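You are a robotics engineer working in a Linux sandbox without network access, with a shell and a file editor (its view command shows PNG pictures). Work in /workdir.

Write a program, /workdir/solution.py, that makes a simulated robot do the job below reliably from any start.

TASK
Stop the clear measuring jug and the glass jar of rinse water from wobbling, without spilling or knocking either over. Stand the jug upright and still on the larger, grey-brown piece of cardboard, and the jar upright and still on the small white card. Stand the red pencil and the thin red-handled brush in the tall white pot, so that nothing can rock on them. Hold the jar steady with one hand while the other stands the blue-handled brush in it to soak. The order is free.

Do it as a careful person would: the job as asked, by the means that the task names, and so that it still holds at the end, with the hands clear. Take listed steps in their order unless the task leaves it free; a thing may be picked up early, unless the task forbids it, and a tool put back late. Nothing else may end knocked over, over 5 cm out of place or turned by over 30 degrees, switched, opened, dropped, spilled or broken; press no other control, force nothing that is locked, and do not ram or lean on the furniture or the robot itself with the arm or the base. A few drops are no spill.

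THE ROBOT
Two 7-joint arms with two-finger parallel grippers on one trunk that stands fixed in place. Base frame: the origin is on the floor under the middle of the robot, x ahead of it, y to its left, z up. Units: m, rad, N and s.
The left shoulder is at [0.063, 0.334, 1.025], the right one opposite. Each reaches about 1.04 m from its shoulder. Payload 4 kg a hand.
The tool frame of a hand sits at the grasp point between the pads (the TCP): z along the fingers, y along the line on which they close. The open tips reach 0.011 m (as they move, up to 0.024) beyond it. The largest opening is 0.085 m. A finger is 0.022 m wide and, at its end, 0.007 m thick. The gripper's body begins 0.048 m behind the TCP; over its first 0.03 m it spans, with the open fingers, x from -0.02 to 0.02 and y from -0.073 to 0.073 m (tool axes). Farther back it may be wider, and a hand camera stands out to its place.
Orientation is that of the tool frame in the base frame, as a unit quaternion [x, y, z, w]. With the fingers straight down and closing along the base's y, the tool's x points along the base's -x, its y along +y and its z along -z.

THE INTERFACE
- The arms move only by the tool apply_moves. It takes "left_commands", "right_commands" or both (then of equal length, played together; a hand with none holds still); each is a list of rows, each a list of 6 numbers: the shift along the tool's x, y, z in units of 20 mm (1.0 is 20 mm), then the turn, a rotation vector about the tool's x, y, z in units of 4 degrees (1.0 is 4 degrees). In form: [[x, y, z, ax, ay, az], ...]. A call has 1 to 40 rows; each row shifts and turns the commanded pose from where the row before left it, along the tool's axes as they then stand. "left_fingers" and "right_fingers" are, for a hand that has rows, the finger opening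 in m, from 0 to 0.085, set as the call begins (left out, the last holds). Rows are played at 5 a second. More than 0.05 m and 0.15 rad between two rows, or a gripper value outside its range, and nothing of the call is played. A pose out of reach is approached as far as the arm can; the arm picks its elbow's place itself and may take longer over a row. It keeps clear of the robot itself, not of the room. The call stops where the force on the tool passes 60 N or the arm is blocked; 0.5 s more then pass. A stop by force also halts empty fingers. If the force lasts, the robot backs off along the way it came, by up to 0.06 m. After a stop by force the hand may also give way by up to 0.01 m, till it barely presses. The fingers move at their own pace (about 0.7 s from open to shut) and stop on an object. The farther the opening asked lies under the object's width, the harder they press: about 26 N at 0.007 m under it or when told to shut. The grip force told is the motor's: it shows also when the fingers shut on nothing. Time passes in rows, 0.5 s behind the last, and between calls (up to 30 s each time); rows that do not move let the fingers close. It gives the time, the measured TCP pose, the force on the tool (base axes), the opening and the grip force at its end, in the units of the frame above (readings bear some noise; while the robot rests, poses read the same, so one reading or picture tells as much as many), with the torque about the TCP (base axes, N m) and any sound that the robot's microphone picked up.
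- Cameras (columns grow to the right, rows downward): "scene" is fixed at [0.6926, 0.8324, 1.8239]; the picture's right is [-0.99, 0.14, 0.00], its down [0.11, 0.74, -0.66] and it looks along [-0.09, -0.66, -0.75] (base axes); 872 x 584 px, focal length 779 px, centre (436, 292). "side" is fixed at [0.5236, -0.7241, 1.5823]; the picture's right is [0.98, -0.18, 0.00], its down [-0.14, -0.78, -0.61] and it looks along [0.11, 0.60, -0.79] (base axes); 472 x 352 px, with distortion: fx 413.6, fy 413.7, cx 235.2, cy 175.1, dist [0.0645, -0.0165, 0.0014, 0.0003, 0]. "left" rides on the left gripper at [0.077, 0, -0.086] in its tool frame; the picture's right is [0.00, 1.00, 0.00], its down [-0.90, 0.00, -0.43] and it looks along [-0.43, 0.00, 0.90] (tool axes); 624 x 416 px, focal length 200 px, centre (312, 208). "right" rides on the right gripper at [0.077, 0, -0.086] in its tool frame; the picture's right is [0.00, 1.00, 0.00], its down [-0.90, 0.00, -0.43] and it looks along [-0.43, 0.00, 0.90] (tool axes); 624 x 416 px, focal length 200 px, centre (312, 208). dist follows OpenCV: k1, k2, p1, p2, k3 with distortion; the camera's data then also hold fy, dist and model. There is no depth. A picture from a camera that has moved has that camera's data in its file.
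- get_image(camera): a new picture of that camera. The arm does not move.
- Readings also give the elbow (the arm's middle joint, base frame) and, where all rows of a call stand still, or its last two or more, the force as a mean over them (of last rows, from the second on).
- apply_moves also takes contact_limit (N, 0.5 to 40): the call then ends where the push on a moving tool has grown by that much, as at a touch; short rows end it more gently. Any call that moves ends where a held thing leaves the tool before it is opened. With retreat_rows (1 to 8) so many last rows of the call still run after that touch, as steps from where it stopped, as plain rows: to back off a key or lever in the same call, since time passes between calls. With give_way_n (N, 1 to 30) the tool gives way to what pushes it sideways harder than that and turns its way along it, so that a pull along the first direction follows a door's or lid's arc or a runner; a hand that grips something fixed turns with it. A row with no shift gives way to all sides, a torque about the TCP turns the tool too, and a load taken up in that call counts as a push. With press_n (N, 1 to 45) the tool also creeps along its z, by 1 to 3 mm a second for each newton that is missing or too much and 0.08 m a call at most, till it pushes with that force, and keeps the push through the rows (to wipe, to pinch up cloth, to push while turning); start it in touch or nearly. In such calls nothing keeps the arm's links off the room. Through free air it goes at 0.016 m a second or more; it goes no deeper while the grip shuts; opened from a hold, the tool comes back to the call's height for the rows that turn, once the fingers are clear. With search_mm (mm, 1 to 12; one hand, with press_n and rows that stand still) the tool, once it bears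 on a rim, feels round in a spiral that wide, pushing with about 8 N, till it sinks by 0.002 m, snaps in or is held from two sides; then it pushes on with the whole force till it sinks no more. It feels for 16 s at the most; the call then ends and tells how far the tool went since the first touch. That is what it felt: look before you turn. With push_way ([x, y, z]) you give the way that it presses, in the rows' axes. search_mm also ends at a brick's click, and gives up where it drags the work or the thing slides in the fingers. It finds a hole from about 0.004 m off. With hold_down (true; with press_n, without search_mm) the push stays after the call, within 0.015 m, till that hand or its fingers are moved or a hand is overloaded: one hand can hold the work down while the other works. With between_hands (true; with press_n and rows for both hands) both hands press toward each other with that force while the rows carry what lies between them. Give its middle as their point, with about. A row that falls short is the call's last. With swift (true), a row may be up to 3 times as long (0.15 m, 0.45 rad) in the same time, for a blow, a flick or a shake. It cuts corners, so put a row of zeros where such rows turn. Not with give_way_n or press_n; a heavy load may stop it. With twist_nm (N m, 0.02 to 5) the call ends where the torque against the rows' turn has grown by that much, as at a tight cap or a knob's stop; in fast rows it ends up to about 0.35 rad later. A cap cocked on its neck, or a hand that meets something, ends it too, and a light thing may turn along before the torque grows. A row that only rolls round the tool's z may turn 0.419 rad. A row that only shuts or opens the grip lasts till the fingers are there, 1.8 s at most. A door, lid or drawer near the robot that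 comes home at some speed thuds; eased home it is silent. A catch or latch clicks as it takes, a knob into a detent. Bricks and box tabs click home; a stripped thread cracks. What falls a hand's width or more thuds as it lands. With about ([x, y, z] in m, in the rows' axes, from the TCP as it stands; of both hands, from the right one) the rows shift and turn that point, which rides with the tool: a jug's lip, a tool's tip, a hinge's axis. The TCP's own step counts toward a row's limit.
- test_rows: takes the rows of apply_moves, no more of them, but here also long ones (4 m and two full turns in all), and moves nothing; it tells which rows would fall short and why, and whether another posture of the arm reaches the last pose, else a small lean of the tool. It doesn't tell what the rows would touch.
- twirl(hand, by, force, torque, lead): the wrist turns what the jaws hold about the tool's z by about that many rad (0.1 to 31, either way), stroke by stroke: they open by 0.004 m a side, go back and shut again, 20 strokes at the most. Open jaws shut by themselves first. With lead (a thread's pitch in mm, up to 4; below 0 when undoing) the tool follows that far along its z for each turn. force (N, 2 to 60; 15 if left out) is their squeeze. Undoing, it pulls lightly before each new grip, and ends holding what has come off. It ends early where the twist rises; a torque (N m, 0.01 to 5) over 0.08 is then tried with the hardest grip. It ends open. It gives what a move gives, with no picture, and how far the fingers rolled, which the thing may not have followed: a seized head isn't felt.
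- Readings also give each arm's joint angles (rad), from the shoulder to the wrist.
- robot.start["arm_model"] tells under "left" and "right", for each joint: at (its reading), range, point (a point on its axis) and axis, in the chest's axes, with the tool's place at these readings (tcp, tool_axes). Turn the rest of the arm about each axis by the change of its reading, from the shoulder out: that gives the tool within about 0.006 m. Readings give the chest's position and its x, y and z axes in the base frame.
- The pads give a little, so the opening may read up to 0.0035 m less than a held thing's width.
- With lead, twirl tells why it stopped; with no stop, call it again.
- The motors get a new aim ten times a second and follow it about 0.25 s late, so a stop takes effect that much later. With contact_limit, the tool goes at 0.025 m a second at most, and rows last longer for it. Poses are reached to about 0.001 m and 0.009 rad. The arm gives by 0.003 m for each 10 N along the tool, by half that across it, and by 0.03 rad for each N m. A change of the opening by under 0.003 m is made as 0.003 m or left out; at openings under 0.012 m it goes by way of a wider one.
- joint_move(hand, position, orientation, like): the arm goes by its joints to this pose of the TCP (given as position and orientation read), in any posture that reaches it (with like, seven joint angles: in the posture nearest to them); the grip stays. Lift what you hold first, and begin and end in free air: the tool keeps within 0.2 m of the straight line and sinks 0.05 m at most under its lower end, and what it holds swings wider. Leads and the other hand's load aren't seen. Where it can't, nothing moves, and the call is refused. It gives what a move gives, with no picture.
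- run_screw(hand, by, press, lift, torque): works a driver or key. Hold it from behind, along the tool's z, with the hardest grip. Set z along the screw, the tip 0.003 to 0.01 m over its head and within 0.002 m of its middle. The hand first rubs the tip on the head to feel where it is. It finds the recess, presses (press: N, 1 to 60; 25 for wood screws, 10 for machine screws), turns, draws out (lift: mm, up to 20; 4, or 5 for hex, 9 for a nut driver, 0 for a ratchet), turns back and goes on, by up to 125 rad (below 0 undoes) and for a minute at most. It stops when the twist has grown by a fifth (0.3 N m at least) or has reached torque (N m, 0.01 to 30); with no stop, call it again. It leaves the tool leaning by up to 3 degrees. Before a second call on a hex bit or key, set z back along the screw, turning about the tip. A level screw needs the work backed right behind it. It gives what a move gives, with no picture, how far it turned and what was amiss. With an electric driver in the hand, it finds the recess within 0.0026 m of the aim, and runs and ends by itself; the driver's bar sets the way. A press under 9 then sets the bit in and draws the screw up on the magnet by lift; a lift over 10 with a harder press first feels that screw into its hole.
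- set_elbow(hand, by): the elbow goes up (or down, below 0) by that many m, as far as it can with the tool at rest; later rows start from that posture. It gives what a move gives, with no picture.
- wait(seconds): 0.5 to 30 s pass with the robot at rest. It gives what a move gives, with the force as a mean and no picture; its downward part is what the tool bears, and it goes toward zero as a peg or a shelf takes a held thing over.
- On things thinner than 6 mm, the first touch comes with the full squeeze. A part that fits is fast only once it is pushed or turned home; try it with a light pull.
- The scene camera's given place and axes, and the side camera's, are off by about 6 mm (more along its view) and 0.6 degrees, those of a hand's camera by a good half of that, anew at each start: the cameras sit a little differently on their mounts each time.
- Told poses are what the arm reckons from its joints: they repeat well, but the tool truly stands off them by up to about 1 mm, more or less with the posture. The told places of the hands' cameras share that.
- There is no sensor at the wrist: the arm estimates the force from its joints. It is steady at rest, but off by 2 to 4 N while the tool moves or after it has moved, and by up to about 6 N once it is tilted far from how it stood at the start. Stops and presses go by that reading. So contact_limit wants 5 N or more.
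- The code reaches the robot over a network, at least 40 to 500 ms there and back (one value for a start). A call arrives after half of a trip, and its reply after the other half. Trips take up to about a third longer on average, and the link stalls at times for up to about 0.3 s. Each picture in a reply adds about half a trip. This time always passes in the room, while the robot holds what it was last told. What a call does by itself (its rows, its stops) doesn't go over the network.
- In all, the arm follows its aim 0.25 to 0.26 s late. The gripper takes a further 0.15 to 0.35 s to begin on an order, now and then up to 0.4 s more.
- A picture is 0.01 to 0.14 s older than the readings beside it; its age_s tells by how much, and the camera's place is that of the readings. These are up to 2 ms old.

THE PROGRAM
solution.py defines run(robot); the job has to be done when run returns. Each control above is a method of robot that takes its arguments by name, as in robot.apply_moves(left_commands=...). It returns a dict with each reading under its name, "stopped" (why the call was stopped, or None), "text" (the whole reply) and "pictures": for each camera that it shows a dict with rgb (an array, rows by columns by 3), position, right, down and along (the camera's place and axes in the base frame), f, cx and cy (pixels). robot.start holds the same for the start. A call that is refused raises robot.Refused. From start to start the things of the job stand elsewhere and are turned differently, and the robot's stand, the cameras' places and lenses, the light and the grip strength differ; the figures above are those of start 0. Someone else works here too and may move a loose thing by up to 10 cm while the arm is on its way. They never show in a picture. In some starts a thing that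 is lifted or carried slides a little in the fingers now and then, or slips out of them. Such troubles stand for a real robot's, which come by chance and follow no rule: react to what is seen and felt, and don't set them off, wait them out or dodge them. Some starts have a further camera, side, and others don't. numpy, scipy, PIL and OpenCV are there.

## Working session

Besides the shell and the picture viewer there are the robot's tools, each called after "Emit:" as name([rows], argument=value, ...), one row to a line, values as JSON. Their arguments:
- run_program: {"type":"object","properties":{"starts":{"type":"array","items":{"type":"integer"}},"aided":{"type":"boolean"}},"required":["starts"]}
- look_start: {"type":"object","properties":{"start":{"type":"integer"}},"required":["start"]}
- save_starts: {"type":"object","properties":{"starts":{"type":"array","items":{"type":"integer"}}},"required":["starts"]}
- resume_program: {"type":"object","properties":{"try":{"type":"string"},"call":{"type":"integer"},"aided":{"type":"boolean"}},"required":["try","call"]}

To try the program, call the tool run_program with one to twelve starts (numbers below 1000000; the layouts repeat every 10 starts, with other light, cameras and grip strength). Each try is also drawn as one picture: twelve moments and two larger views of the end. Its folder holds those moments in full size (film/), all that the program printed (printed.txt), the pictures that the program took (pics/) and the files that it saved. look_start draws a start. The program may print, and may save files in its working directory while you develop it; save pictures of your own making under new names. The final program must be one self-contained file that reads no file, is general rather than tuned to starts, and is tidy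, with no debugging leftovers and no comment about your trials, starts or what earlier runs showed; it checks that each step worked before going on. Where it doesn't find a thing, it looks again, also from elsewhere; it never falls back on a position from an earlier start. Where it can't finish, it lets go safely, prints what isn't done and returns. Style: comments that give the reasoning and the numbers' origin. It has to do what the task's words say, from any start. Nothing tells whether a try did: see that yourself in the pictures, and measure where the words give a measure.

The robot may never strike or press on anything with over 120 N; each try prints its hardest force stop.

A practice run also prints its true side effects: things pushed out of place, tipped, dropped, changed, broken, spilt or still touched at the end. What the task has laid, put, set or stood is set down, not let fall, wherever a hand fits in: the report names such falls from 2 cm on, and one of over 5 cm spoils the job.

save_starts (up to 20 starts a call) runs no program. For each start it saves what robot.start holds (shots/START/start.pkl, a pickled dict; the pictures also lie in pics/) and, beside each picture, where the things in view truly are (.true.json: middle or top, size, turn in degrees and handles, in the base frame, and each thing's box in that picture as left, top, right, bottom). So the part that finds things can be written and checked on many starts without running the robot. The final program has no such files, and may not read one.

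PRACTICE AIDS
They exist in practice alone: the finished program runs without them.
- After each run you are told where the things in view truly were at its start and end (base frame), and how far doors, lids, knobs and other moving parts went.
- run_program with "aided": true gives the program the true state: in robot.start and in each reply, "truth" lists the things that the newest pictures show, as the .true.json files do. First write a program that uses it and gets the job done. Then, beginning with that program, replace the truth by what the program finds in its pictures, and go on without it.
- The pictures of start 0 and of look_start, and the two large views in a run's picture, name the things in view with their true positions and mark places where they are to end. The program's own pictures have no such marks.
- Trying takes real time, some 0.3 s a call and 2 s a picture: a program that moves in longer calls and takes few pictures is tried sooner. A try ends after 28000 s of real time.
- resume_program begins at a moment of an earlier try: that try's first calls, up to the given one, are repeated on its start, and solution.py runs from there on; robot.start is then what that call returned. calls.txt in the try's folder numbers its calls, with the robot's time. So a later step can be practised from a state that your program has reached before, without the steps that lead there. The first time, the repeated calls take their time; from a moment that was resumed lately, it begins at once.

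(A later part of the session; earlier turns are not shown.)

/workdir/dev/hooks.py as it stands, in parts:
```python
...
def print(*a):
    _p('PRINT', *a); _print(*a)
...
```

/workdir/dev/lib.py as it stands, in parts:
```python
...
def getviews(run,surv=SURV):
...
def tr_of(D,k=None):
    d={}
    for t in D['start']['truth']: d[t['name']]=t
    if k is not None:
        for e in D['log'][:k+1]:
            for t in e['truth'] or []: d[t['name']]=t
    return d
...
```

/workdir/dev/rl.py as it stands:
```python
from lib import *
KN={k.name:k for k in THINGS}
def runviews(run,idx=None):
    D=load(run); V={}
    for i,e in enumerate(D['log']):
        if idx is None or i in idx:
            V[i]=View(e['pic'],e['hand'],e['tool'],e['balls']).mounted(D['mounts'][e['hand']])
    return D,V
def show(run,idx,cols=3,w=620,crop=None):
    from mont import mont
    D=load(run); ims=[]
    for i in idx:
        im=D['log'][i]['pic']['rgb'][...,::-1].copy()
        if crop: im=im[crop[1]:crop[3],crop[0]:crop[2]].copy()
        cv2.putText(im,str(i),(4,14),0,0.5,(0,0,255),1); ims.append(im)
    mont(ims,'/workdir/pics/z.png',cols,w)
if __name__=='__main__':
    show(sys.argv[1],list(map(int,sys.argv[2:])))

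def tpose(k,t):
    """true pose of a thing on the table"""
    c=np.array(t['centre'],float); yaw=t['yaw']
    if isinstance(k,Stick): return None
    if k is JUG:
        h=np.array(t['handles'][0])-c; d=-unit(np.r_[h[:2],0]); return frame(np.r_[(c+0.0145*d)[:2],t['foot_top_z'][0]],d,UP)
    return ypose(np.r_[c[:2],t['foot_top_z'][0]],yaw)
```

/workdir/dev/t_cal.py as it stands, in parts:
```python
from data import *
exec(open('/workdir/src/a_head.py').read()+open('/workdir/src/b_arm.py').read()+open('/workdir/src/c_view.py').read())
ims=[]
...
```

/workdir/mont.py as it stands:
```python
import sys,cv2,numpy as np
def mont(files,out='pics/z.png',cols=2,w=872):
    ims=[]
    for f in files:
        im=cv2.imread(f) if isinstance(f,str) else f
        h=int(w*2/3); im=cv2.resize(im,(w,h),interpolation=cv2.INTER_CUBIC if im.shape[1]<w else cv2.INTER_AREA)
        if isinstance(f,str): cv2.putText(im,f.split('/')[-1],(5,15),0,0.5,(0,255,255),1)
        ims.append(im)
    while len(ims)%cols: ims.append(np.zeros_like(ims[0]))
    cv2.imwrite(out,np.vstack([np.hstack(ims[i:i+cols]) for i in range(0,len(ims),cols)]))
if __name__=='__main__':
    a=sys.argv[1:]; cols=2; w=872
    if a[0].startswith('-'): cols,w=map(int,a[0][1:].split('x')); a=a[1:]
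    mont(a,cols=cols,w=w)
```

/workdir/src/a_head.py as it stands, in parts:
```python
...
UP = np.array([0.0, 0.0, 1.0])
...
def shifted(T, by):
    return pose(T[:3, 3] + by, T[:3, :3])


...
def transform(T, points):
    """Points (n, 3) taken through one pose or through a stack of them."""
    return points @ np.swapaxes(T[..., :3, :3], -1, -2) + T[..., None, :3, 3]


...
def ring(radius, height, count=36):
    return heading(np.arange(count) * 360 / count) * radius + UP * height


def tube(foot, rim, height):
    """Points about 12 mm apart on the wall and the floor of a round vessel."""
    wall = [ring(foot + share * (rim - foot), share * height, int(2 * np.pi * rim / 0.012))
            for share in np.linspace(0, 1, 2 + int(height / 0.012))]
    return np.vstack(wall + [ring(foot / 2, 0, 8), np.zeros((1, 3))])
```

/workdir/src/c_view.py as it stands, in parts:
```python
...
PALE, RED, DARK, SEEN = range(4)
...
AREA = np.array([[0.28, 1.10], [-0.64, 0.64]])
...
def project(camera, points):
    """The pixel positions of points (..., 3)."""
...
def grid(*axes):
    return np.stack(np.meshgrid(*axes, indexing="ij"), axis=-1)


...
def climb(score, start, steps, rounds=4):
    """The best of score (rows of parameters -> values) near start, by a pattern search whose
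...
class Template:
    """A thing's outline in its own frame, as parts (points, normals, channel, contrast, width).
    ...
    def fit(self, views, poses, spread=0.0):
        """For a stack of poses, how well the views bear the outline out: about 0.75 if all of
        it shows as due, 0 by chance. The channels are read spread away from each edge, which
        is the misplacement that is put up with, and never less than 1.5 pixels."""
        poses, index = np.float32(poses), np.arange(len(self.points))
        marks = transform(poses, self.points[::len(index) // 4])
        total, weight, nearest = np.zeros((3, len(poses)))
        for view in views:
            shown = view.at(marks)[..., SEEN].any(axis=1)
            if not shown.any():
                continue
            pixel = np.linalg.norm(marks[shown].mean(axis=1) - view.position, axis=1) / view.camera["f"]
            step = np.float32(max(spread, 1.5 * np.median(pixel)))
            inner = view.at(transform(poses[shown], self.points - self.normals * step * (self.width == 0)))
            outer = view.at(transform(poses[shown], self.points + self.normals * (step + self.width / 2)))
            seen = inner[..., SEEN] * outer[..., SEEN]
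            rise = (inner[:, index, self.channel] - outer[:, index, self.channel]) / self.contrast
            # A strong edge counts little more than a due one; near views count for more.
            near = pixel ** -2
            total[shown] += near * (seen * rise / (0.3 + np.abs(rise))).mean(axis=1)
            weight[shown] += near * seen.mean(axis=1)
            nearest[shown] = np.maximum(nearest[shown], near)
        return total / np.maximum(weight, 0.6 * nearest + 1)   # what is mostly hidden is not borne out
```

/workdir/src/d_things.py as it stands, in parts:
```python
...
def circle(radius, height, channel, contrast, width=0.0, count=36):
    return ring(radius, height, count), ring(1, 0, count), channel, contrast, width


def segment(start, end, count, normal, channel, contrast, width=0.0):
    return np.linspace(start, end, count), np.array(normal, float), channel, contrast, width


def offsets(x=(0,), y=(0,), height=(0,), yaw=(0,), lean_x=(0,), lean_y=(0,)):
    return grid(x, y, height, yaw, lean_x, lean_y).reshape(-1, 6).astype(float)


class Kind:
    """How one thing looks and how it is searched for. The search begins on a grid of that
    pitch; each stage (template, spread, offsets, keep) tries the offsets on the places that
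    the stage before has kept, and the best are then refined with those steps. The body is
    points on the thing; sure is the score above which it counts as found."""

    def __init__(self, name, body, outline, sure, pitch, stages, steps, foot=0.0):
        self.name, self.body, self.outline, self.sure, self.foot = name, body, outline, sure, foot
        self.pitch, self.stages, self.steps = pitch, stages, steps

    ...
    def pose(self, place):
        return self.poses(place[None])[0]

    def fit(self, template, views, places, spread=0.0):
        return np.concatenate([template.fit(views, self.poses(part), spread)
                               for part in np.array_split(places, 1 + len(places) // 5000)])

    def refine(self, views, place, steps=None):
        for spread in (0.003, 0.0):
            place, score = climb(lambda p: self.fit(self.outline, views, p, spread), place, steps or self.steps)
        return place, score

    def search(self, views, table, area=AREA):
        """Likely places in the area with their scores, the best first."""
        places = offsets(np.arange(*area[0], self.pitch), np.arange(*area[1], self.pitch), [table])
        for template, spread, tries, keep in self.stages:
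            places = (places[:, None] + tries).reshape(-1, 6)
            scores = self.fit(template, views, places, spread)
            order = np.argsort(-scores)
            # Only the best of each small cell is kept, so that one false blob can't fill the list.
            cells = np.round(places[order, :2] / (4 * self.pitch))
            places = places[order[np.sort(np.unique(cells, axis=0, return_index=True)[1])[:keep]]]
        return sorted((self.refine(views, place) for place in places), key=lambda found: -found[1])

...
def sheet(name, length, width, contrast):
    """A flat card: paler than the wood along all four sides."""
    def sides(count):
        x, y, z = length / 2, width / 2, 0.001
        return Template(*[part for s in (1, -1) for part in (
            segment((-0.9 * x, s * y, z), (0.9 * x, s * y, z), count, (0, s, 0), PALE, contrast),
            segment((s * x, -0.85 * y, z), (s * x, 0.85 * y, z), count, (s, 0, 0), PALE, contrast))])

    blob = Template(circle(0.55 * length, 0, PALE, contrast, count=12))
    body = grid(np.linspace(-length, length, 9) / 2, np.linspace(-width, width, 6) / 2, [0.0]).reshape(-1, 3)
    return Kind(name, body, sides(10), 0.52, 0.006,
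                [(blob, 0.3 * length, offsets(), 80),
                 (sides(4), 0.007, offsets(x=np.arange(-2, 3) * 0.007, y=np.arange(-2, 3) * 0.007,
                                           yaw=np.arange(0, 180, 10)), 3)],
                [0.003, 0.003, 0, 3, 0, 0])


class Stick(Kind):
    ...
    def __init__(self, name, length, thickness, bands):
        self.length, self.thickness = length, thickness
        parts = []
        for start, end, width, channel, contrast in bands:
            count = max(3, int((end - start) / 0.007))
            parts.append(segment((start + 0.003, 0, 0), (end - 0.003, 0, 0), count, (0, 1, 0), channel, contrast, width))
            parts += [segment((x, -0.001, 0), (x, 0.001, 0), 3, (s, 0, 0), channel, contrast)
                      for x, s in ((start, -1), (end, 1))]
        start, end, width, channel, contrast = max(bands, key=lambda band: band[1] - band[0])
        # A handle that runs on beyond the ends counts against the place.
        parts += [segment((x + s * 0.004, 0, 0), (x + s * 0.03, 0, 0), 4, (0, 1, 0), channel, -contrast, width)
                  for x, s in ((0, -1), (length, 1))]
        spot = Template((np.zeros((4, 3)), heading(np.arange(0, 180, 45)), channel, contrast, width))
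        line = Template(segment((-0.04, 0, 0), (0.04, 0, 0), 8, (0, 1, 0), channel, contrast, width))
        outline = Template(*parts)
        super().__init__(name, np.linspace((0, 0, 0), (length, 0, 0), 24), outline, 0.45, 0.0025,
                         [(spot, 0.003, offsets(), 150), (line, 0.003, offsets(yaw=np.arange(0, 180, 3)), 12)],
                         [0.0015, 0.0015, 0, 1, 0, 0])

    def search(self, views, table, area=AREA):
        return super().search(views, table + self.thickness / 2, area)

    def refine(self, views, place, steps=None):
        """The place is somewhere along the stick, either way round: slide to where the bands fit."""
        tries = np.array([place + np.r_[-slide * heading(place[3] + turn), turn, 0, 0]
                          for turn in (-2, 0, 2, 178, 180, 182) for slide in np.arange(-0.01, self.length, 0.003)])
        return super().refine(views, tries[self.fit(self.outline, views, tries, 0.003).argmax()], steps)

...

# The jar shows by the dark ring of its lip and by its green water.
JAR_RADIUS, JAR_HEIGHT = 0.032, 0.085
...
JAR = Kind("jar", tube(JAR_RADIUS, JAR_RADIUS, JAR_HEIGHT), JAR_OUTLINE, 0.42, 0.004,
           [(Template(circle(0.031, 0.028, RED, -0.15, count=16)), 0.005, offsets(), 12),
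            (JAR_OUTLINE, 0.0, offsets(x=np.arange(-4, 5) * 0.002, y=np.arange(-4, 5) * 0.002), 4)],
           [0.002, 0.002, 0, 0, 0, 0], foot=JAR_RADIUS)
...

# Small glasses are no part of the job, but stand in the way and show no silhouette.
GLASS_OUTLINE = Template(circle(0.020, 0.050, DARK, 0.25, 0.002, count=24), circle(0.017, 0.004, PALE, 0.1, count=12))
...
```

View /workdir/pics/z.png

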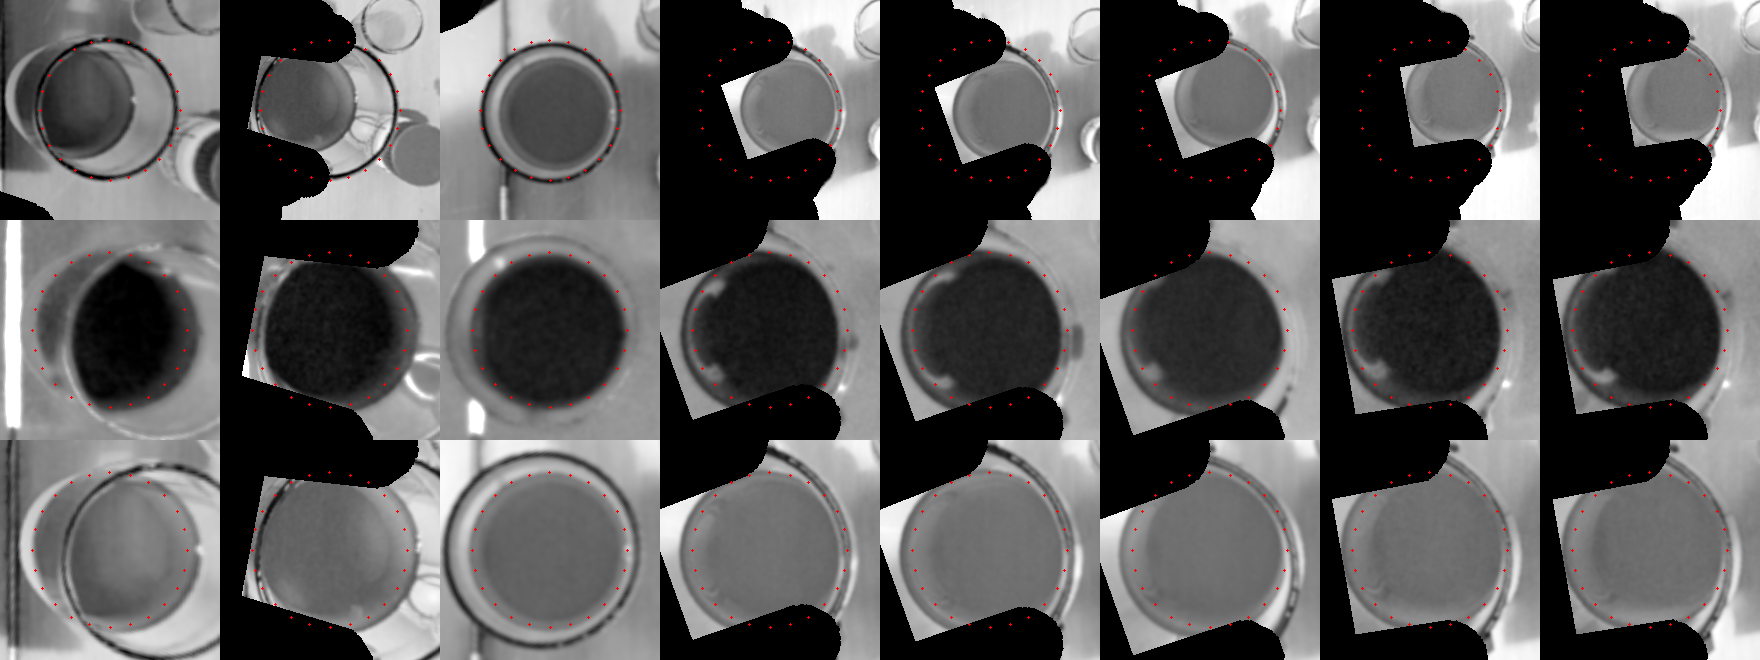

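```bash
cd /workdir/dev; python3 - <<'E'
from rl import *
from mont import mont
np.set_printoptions(linewidth=200,precision=4,suppress=True)
ims=[]; VV=[]
for run,idx in (('008_start3',(24,25,26)),('008_start0',(16,17,18)),('008_start8',(16,17,18)),('008_start9',(16,17,18,19,20))):
    D,V=runviews(run,idx)
    for i in idx:
        t=D['log'][i]['truth']['jar']; T=tpose(JAR,t); VV.append((V[i],T))
        if i in(18,20) : ims.append(V[i].picture['rgb'][130:370,170:450,::-1].copy())
mont(ims,'/workdir/pics/z.png',4,460)
for v,T in VV: v.image[...,SEEN]=1
def sc(tp,v,T):
    P=np.array([shifted(T,d) for d in grid(np.arange(-4,5)*.0007,np.arange(-4,5)*.0007,[0]).reshape(-1,3)]); return tp.fit([v],P).max()
for name,mk,hs,rs in (('water',lambda r,h:Template(circle(r,h,DARK,.3)),np.arange(.03,.066,.005),np.arange(.026,.0335,.001)),('lip',lambda r,h:Template(circle(r,h,DARK,.3,.002)),np.arange(.078,.091,.003),np.arange(.026,.0315,.001))):
    S=np.array([[[sc(mk(r,h),v,T) for v,T in VV] for r in rs] for h in hs]); M=S.mean(2); i,j=np.unravel_index(M.argmax(),M.shape)
    print(name,hs[i],rs[j],np.round(S[i,j],2)); print(np.round(M,2))
E
```

```text
water 0.04499999999999999 0.030000000000000002 [0.8  0.75 0.68 0.62 0.74 0.56 0.71 0.79 0.62 0.68 0.74 0.64 0.63 0.69]
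[[0.41 0.53 0.58 0.58 0.56 0.58 0.63 0.62]
 [0.48 0.55 0.56 0.55 0.58 0.66 0.67 0.57]
 [0.51 0.52 0.53 0.59 0.68 0.68 0.57 0.46]
 [0.51 0.53 0.59 0.69 0.69 0.56 0.44 0.37]
 [0.53 0.59 0.68 0.68 0.52 0.43 0.37 0.33]
 [0.6  0.67 0.59 0.47 0.41 0.36 0.33 0.34]
 [0.6  0.53 0.43 0.36 0.35 0.32 0.35 0.41]
 [0.51 0.44 0.36 0.35 0.31 0.34 0.41 0.47]]
lip 0.084 0.028 [0.76 0.86 0.78 0.64 0.85 0.55 0.55 0.85 0.69 0.63 0.87 0.69 0.7  0.8 ]
[[0.22 0.26 0.41 0.59 0.53 0.33]
 [0.25 0.31 0.55 0.67 0.33 0.27]
 [0.28 0.44 0.73 0.39 0.26 0.24]
 [0.34 0.69 0.49 0.25 0.24 0.2 ]
 [0.54 0.54 0.31 0.22 0.21 0.17]]
```

View /workdir/pics/z.png

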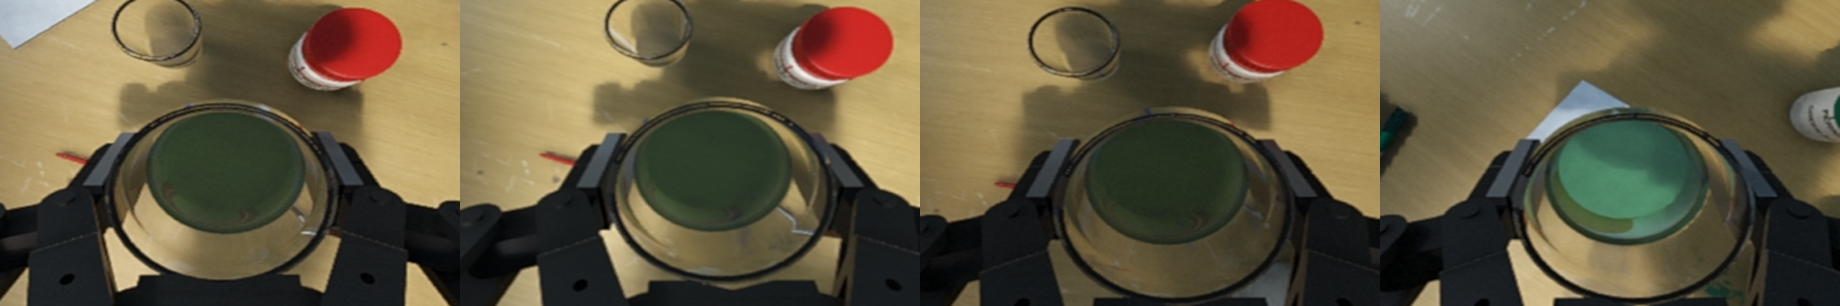

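```bash
cd /workdir && python3 - <<'E'
p='src/d_things.py'; s=open(p).read()
a=s.index('# The jar shows by'); b=s.index('# Small glasses')
s=s[:a]+'''# The jar shows by the dark ring of its lip and by its dark green water, 45 mm deep.
JAR_RADIUS, JAR_HEIGHT = 0.032, 0.085
JAR_WATER = circle(0.0305, 0.038, RED, -0.15, count=18)
JAR_OUTLINE = Template(circle(0.028, JAR_HEIGHT - 0.001, DARK, 0.3, 0.002), JAR_WATER,
                       circle(0.0295, 0.045, DARK, 0.3, count=18))
JAR = Kind("jar", tube(JAR_RADIUS, JAR_RADIUS, JAR_HEIGHT), JAR_OUTLINE, 0.42, 0.004,
           [(Template(JAR_WATER), 0.005, offsets(), 12), (JAR_OUTLINE, 0.0, nudges(4, 0.002), 4)],
           [0.002, 0.002, 0, 0, 0, 0], foot=JAR_RADIUS)

# The jug is nearly invisible, but its bottom, rim and handle are a little less yellow than
# the wood behind them, and on the cardboard its bottom is brighter. Its x points to the spout.
JUG_FOOT, JUG_RIM, JUG_HEIGHT = 0.049, 0.059, 0.145
JUG_BOTTOM = circle(JUG_FOOT, 0.004, PALE, 0.1), circle(JUG_FOOT - 0.001, 0.004, DARK, -0.1, count=12)
OUTWARD = ring(1, 0, 48)
SPOUT = 0.012 * np.clip(1 - np.abs((np.arange(48) * 7.5 + 180) % 360 - 180) / 40, 0, 1)[:, None] ** 1.5
JUG_LIP = (JUG_RIM + SPOUT) * OUTWARD + UP * JUG_HEIGHT
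JUG_OUTLINE = Template(
    *JUG_BOTTOM, (JUG_LIP[::2], OUTWARD[::2], PALE, 0.05, 0.002), (JUG_LIP + 0.0015 * OUTWARD, OUTWARD, PALE, 0.05, 0.0),
    *[segment((-0.066, s * 0.0105, 0.14), (-0.088, s * 0.0105, 0.14), 8, (0, s, 0), PALE, 0.08) for s in (1, -1)])
JUG_ROUND = Template(*JUG_BOTTOM, circle(JUG_RIM + 0.0015, JUG_HEIGHT, PALE, 0.05),
                     circle(JUG_RIM, JUG_HEIGHT, PALE, 0.05, 0.002, count=18))
JUG_HANDLE = grid([-0.08, -0.1], [-0.01, 0.01], np.linspace(0.03, JUG_HEIGHT, 9)).reshape(-1, 3)
JUG = Kind("jug", np.vstack([tube(JUG_FOOT, JUG_RIM, JUG_HEIGHT), JUG_HANDLE]), JUG_OUTLINE, 0.36, 0.005,
           [(Template(*JUG_BOTTOM), 0.005, offsets(), 12), (Template(*JUG_BOTTOM), 0.0, nudges(4, 0.0015), 8),
            (JUG_ROUND, 0.0, offsets(lean_x=np.arange(-11, 12), lean_y=np.arange(-11, 12)), 5),
            (JUG_OUTLINE, 0.0, offsets(yaw=np.arange(0, 360, 4)), 3)],
           [0.002, 0.002, 0, 4, 1, 1], foot=JUG_FOOT)

'''+s[b:]
s=s.replace('''class Kind:
''','''def nudges(count, step):
    return offsets(*[np.arange(-count, count + 1) * step] * 2)


class Kind:
''')
s=s.replace('''    def refine(self, views, place, steps=None):
        for spread in (0.003, 0.0):
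            place, score = climb(lambda p: self.fit(self.outline, views, p, spread), place, steps or self.steps)
        return place, score
''','''    def refine(self, views, place):
        for spread in (0.003, 0.0):
            place, score = climb(lambda p: self.fit(self.outline, views, p, spread), place, self.steps)
        return place, score

    def settle(self, views, place):
        """The last step of the search."""
        return self.refine(views, place)
''')
s=s.replace("sorted((self.refine(views, place) for place in places)","sorted((self.settle(views, place) for place in places)")
s=s.replace('''    def refine(self, views, place, steps=None):
        """The place is somewhere''','''    def settle(self, views, place):
        """The place is somewhere''')
s=s.replace("return super().refine(views, tries[self.fit(self.outline, views, tries, 0.003).argmax()], steps)","return self.refine(views, tries[self.fit(self.outline, views, tries, 0.003).argmax()])")
s=s.replace("(x + s * 0.03, 0, 0), 4,","(x + s * 0.03, 0, 0), 6,")
s=s.replace('''(sides(4), 0.007, offsets(x=np.arange(-2, 3) * 0.007, y=np.arange(-2, 3) * 0.007,
                                           yaw=np.arange(0, 180, 10)), 3)],''','''(sides(4), 0.007, offsets(*[np.arange(-2, 3) * 0.007] * 2, yaw=np.arange(0, 180, 10)), 3)],''')
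open(p,'w').write(s)
E
cd dev; (python3 t_all.py 006 jug jar pencil thin_brush > /tmp/a.txt &  python3 t_all.py 008_start0 008_start3 008_start8 008_start9 jug jar > /tmp/b.txt; wait); cat /tmp/a.txt /tmp/b.txt
```

```text
006 jug MISS/0.30 MISS/0.28 MISS/0.27 MISS/0.28 MISS/0.28 MISS/0.27 MISS/0.30 MISS/0.27 MISS/0.28 MISS/0.29
006 jar 0.59(1,-2)/0.00 0.65(1,3)/0.19 0.63(-0,-1)/0.19 0.65(-1,1)/0.14 0.58(1,1)/0.21 0.65(1,-1)/0.20 0.65(1,0)/0.18n 0.54(1,1)/0.20 0.57(1,1)/0.21 0.57(1,1)/0.20
006 pencil 0.48(0,-4)/0.48 0.49(0,1)/0.49 0.49(0,-2)/0.47 0.51(-1,-0)/0.47 0.49(1,-2)/0.44 0.49(1,-3)/0.48 0.48(0,-2)/0.48 0.45(1,-1)/0.48 0.48(1,-1)/0.43 0.49(1,-1)/0.45
006 thin brush 0.52(0,-2)/0.35 0.52(1,5)/0.40 0.52(-1,-0)/0.35 0.54(-2,1)/0.38 0.50(1,1)/0.37 0.50(1,-0)/0.36 0.54(0,1)/0.35 0.51(1,2)/0.32 0.48(0,1)/0.38 0.49(1,2)/0.38
008_start0 jug 0+9:MISS/0.29 10+0:0.62(-1,-2)/0.33 11+0:MISS/0.31n 14+1:0.56(-0,-1)/0.00
008_start0 jar 0+9:0.58(1,-2)/0.00 16+0:0.64(0,-1)/0.21 17+0:0.85(0,-1)/0.16
008_start3 jug 0+9:MISS/0.26 10+0:0.54(1,-2)/0.00 11+0:0.60(1,-1)/0.00 14+1:0.54(-1,-0)/0.26n 16+7:MISS/0.30 30+7:MISS/0.29 42+7:MISS/0.31 54+7:MISS/0.29 64+7:MISS/0.31 80+7:MISS/0.31 92+7:MISS/0.28
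008_start3 jar 0+9:0.64(-1,1)/0.00 16+7:0.68(-1,1)/0.18 24+0:0.74(-2,1)/0.15 25+0:0.79(-2,1)/0.17 28+1:0.73(-1,0)/0.22 30+7:0.58(-1,1)/0.15n 42+7:0.59(-1,0)/0.16 54+7:0.62(-0,0)/0.17 64+7:0.60(-1,0)/0.16n 80+7:0.58(-1,1)/0.16 92+7:0.59(-1,1)/0.17
008_start8 jug 0+9:MISS/0.28 10+0:0.60(2,-0)/0.31 11+0:0.63(3,-1)/0.24 14+1:0.62(1,0)/0.31n
008_start8 jar 0+9:0.59(1,1)/0.22 16+0:0.57(1,1)/0.20 17+0:0.82(0,1)/0.33 20+1:0.64(1,1)/0.00
008_start9 jug 0+9:MISS/0.29 10+0:0.61(2,-0)/0.00 11+0:0.64(1,-1)/0.33 14+1:0.57(1,0)/0.00 25+7:MISS/0.36n 46+7:MISS/0.37n 58+7:MISS/0.36n 70+7:MISS/0.37n 84+7:MISS/0.37n
008_start9 jar 0+9:0.56(1,2)/0.20 16+0:0.59(2,2)/0.19 17+0:0.79(1,2)/0.33 21+1:0.65(1,2)/0.11 25+7:0.51(1,0)/0.00 46+7:0.49(1,1)/0.00 58+7:0.51(1,0)/0.00 70+7:0.51(1,1)/0.00 84+7:0.50(1,1)/0.00
```

```bash
cd /workdir/dev; python3 - <<'E'
from t_all import *
np.set_printoptions(linewidth=200,precision=3,suppress=True)
D,V,table,_=getviews('006_start1'); views=[V[i] for i in SURV]; t=tr_of(D)['measuring jug']; print(t['centre'])
self=JUG; area=AREA
places = offsets(np.arange(*area[0], self.pitch), np.arange(*area[1], self.pitch), [table])
for template, spread, tries, keep in self.stages:
    places = (places[:, None] + tries).reshape(-1, 6)
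    scores = self.fit(template, views, places, spread)
    order = np.argsort(-scores)
    cells = np.round(places[order, :2] / (4 * self.pitch))
    k=order[np.sort(np.unique(cells, axis=0, return_index=True)[1])[:keep]]
    d=np.linalg.norm(places[:,:2]-[t['centre'][0]+.01,t['centre'][1]+.015],axis=1); print('near',scores[d<.02].max() if (d<.02).any() else None, places[d<.02][scores[d<.02].argmax()] if (d<.02).any() else '')
    places=places[k]; print(np.c_[places,scores[k]][:5])
E
```

```text
[0.489, -0.065, 0.829]
near 0.4057429283251705 [ 0.5   -0.045  0.75   0.     0.     0.   ]
[[ 0.46   0.11   0.75   0.     0.     0.     0.57 ]
 [ 0.74  -0.035  0.75   0.     0.     0.     0.538]
 [ 0.74  -0.03   0.75   0.     0.     0.     0.526]
 [ 0.72  -0.035  0.75   0.     0.     0.     0.521]
 [ 0.4    0.115  0.75   0.     0.     0.     0.507]]
near 0.37587230851205455 [ 0.502 -0.049  0.75   0.     0.     0.   ]
[[ 0.46   0.111  0.75   0.     0.     0.     0.543]
 [ 0.459  0.11   0.75   0.     0.     0.     0.534]
 [ 0.74  -0.031  0.75   0.     0.     0.     0.518]
 [ 0.74  -0.03   0.75   0.     0.     0.     0.505]
 [ 0.719 -0.033  0.75   0.     0.     0.     0.495]]
near None 
[[  0.74   -0.031   0.75    0.      8.     -3.      0.304]
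 [  0.74   -0.03    0.75    0.      8.     -4.      0.297]
 [  0.719  -0.03    0.75    0.      1.    -10.      0.29 ]
 [  0.719  -0.033   0.75    0.      1.     -9.      0.287]
 [  0.46    0.111   0.75    0.      2.     -3.      0.271]]
near None 
[[  0.74   -0.031   0.75  320.      8.     -3.      0.268]
 [  0.74   -0.03    0.75  320.      8.     -4.      0.259]
 [  0.719  -0.033   0.75  248.      1.     -9.      0.242]]
```

```bash
cd /workdir && python3 - <<'E'
p='src/d_things.py'; s=open(p).read()
a=s.index('           [(Template(*JUG_BOTTOM), 0.005'); b=s.index('           [0.002, 0.002, 0, 4, 1, 1]')
s=s[:a]+'''           [(Template(JUG_BOTTOM[0]), 0.005, offsets(), 150), (JUG_ROUND, 0.004, nudges(0, 0, 3, 3), 20),
            (JUG_ROUND, 0.0, nudges(2, 0.002, 1, 1.5), 8), (JUG_OUTLINE, 0.0, offsets(yaw=np.arange(0, 360, 4)), 3)],
'''+s[b:]
s=s.replace('''def nudges(count, step):
    return offsets(*[np.arange(-count, count + 1) * step] * 2)
''','''def nudges(shifts, shift, leans=0, lean=0):
    """That many steps of shift and of lean to every side."""
    shifts, leans = np.arange(-shifts, shifts + 1) * shift, np.arange(-leans, leans + 1) * lean
    return offsets(shifts, shifts, lean_x=leans, lean_y=leans)
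''')
open(p,'w').write(s)
E
cd dev; time (python3 t_all.py 006 jug > /tmp/a.txt &  python3 t_all.py 008_start0 008_start3 008_start8 008_start9 jug > /tmp/b.txt; wait); cat /tmp/a.txt /tmp/b.txt
```

```text
006 jug 0.47(0,-2)/0.00 0.48(-0,3)/0.51 0.51(0,-1)/0.00 0.46(-2,-0)/0.00 0.49(-0,0)/0.56 0.47(0,-2)/0.52 0.47(-1,-1)/0.30 0.49(3,-0)/0.00 0.51(0,1)/0.56 0.41(0,-0)/0.28
008_start0 jug 0+9:0.45(0,-3)/0.28 10+0:0.62(-1,-2)/0.33 11+0:0.64(-1,-1)/0.29n 14+1:0.56(-0,-1)/0.00
008_start3 jug 0+9:0.44(-2,-0)/0.00 10+0:0.53(1,-1)/0.00 11+0:0.60(0,-1)/0.00 14+1:0.54(-1,0)/0.00 16+7:MISS/0.31 30+7:0.36(3,-3)/0.30 42+7:0.37(1,-2)/0.00 54+7:MISS/0.28 64+7:0.36(3,-3)/0.28 80+7:0.37(1,-1)/0.28 92+7:0.38(1,-1)/0.00
008_start8 jug 0+9:0.49(1,1)/0.57 10+0:0.60(2,-0)/0.37 11+0:0.63(3,-1)/0.33 14+1:0.62(1,0)/0.00
008_start9 jug 0+9:0.50(1,0)/0.00 10+0:0.61(2,-0)/0.00 11+0:0.64(1,-1)/0.29 14+1:0.57(1,0)/0.00 25+7:0.41(-1,0)/0.37n 46+7:0.40(0,7)/0.37n 58+7:0.41(0,-1)/0.38n 70+7:0.39(1,7)/0.37n 84+7:MISS/0.33n
real	1m28.370s
user	2m50.925s
sys	0m1.750s
```

```bash
cd /workdir/dev; python3 - <<'E'
from t_all import *
np.set_printoptions(linewidth=200,precision=3,suppress=True)
ims=[]
for s in (1,4,5,8):
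    D,V,table,_=getviews(f'006_start{s}'); views=[V[i] for i in SURV]
    p,sc=JUG.search(views,table)[0]; print(p,sc,[round(float(JUG.fit(JUG.outline,[v],p[None])[0]),2) for v in views],tr_of(D)['measuring jug']['centre'])
    v=max(views,key=lambda v:JUG.fit(JUG.outline,[v],p[None])[0]); im=v.picture['rgb'][...,::-1].copy()
    for x,y in project(v.camera,transform(JUG.pose(p),JUG.outline.points)): cv2.circle(im,(int(x),int(y)),0,(0,0,255),-1)
    ims.append(im)
from mont import mont
mont(ims[:2],'../pics/z.png',2,620)
E
```

```text
[  1.091  -0.049   0.75  316.     11.     -1.625] 0.5116124042193779 [0.0, 0.0, 0.0, 0.0, 0.0, 0.26, 0.0, 0.0, 0.27, 0.0] [0.489, -0.065, 0.829]
[ 1.089  0.002  0.75  43.    12.75   2.625] 0.5609599637551121 [0.0, 0.0, 0.0, 0.0, 0.0, 0.3, 0.0, 0.0, 0.27, 0.0] [0.489, -0.015, 0.829]
[  1.09   -0.051   0.751 288.     11.5    -3.125] 0.5172227144229787 [0.0, 0.0, 0.0, 0.0, 0.0, 0.26, 0.0, 0.0, 0.27, 0.0] [0.489, -0.065, 0.829]
[ 1.091  0.001  0.75  73.    11.375  2.125] 0.5649048933614593 [0.0, 0.0, 0.0, 0.0, 0.0, 0.29, 0.0, 0.0, 0.27, 0.0] [0.489, -0.015, 0.829]
```

View /workdir/pics/z.png

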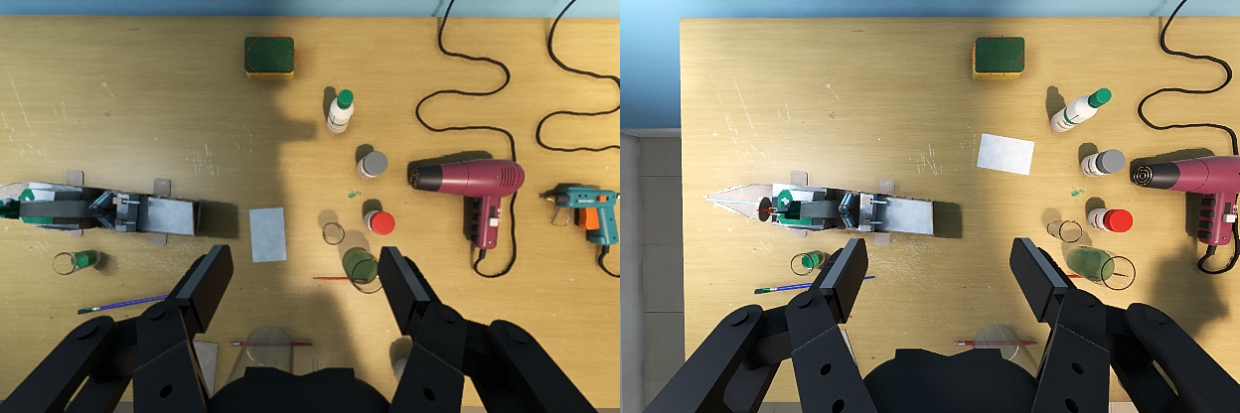

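```bash
cd /workdir && python3 - <<'E'
p='src/c_view.py'; s=open(p).read()
s=s.replace("total, weight, nearest = np.zeros((3, len(poses)))","total, weight = np.zeros((2, len(poses), len(index)), np.float32)")
a=s.index("            near = pixel ** -2"); 
s=s[:a]+'''            total[shown] += seen / pixel[:, None] ** 2 * rise / (0.3 + np.abs(rise))
            weight[shown] += seen / pixel[:, None] ** 2
        # What is mostly hidden is not borne out.
        return (total / (weight + 1)).sum(axis=1) / np.maximum((weight > 0).sum(axis=1), 0.7 * len(index))
'''
open(p,'w').write(s)
E
cd dev; time (python3 t_all.py 006 jug jar pot cardboard white_card pencil thin_brush blue_brush > /tmp/a.txt &  python3 t_all.py 008_start3 008_start9 jug pencil thin_brush > /tmp/b.txt; wait); cat /tmp/a.txt /tmp/b.txt
```

```text
006 jug 0.47(1,-2)/0.31 0.49(-0,3)/0.00 0.51(0,-1)/0.00 0.46(-2,-0)/0.00 0.50(-0,0)/0.00 0.47(-0,-1)/0.00 0.47(-0,-0)/0.00 0.49(3,-0)/0.00 0.51(0,1)/0.00 0.42(1,0)/0.00
006 jar 0.59(1,-2)/0.00 0.65(1,3)/0.19 0.63(-0,-1)/0.19 0.65(-2,1)/0.15 0.58(1,1)/0.21 0.65(1,-1)/0.20 0.65(1,0)/0.18n 0.54(1,1)/0.20 0.57(1,1)/0.21 0.57(1,1)/0.19
006 pot 0.72(0,-3)/0.22 0.71(0,3)/0.26 0.73(-1,-1)/0.00 0.75(-2,2)/0.29 0.65(1,0)/0.28 0.75(1,-1)/0.23 0.72(-0,1)/0.28 0.70(1,1)/0.26 0.71(0,2)/0.28 0.75(1,1)/0.00
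006 cardboard 0.84(0,-2)/0.00 0.74(1,4)/0.00 0.85(-1,-0)/0.41 0.83(-2,1)/0.00 0.77(1,1)/0.42 0.85(1,-1)/0.00 0.81(1,1)/0.36 0.85(2,1)/0.41 0.78(1,1)/0.00 0.85(0,1)/0.00
006 white card 0.77(1,-2)/0.00 0.80(1,4)/0.00 0.79(-0,-1)/0.00 0.81(-2,0)/0.00 0.78(1,1)/0.00 0.80(1,-1)/0.00 0.77(1,0)/0.00 0.79(2,1)/0.00 0.78(1,1)/0.00 0.80(1,1)/0.00
006 pencil 0.48(0,-4)/0.45 0.48(0,1)/0.47 0.49(0,-2)/0.46 0.50(-1,-1)/0.47 0.48(1,-2)/0.43 0.48(1,-3)/0.47 0.48(0,-2)/0.46 0.46(1,-1)/0.47 0.48(1,-1)/0.43 0.49(1,-1)/0.44
006 thin brush 0.51(0,-2)/0.35 0.52(1,5)/0.39 0.51(-1,-0)/0.36 0.54(-1,2)/0.37 0.49(1,1)/0.36 0.50(1,-0)/0.36 0.52(0,1)/0.35 0.51(1,2)/0.33 0.47(0,1)/0.37 0.48(1,2)/0.38
006 blue brush 0.56(-0,1)/0.00 0.56(1,-1)/0.00 0.56(0,2)/0.00 0.55(-2,-3)/0.00 0.55(1,-2)/0.00 0.55(1,-4)/0.00 0.55(0,-3)/0.00 0.57(2,-3)/0.00 0.56(2,-3)/0.00 0.55(-3,-0)/0.00
008_start3 jug 0+9:0.44(-1,-0)/0.00 10+0:0.53(1,-1)/0.00 11+0:0.60(0,-1)/0.00 14+1:0.54(-1,0)/0.00 16+7:0.39(1,-0)/0.00 30+7:0.38(-0,-1)/0.00 42+7:0.40(1,-1)/0.00 54+7:0.39(0,-0)/0.00 64+7:0.37(1,-1)/0.00 80+7:0.39(1,-1)/0.00 92+7:0.40(1,-1)/0.00
008_start3 pencil 0+9:0.50(-1,-1)/0.48 16+7:0.59(-1,-0)/0.48 30+7:0.59(-1,-0)/0.54 42+7:0.59(-1,-0)/0.54 54+7:0.59(-1,-0)/0.00 64+7:0.59(-1,-1)/0.00 80+7:0.59(-1,-0)/0.00 92+7:0.59(-1,-0)/0.00
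008_start3 thin brush 0+9:0.54(-1,1)/0.37 16+7:0.55(-2,1)/0.46 30+7:0.61(-2,1)/0.47 42+7:0.62(-2,1)/0.47 50+0:0.62(-3,3)/0.71n 54+7:-/0.46 62+1:-/0.13 64+7:-/0.46 72+1:-/0.25 74+1:-/0.25 80+7:-/0.46 88+1:-/0.24 90+1:-/0.18 92+7:-/0.46
008_start9 jug 0+9:0.50(1,0)/0.00 10+0:0.60(3,-0)/0.00 11+0:0.64(1,-1)/0.30 14+1:0.57(1,0)/0.00 25+7:0.42(-1,-0)/0.39n 46+7:0.40(0,-1)/0.33 58+7:0.42(0,-1)/0.38n 70+7:MISS/0.40n 84+7:MISS/0.39n
008_start9 pencil 0+9:0.48(1,-1)/0.44 25+7:0.58(1,-1)/0.52 33+0:0.63(2,-2)/0.59 46+7:-/0.23 56+1:-/0.24 58+7:-/0.23 68+1:-/0.49 70+7:-/0.31 80+1:-/0.67 84+7:-/0.24 94+1:-/0.37
008_start9 thin brush 0+9:0.47(1,2)/0.35 25+7:0.56(2,2)/0.48 37+0:0.65(1,1)/0.37n 38+0:0.64(2,-0)/0.69n 46+7:-/0.26 54+1:-/0.22 58+7:-/0.26 66+1:-/0.22 70+7:-/0.27 78+1:-/0.22 84+7:-/0.27 92+1:-/0.27
real	5m8.679s
user	9m24.953s
sys	0m3.817s
```

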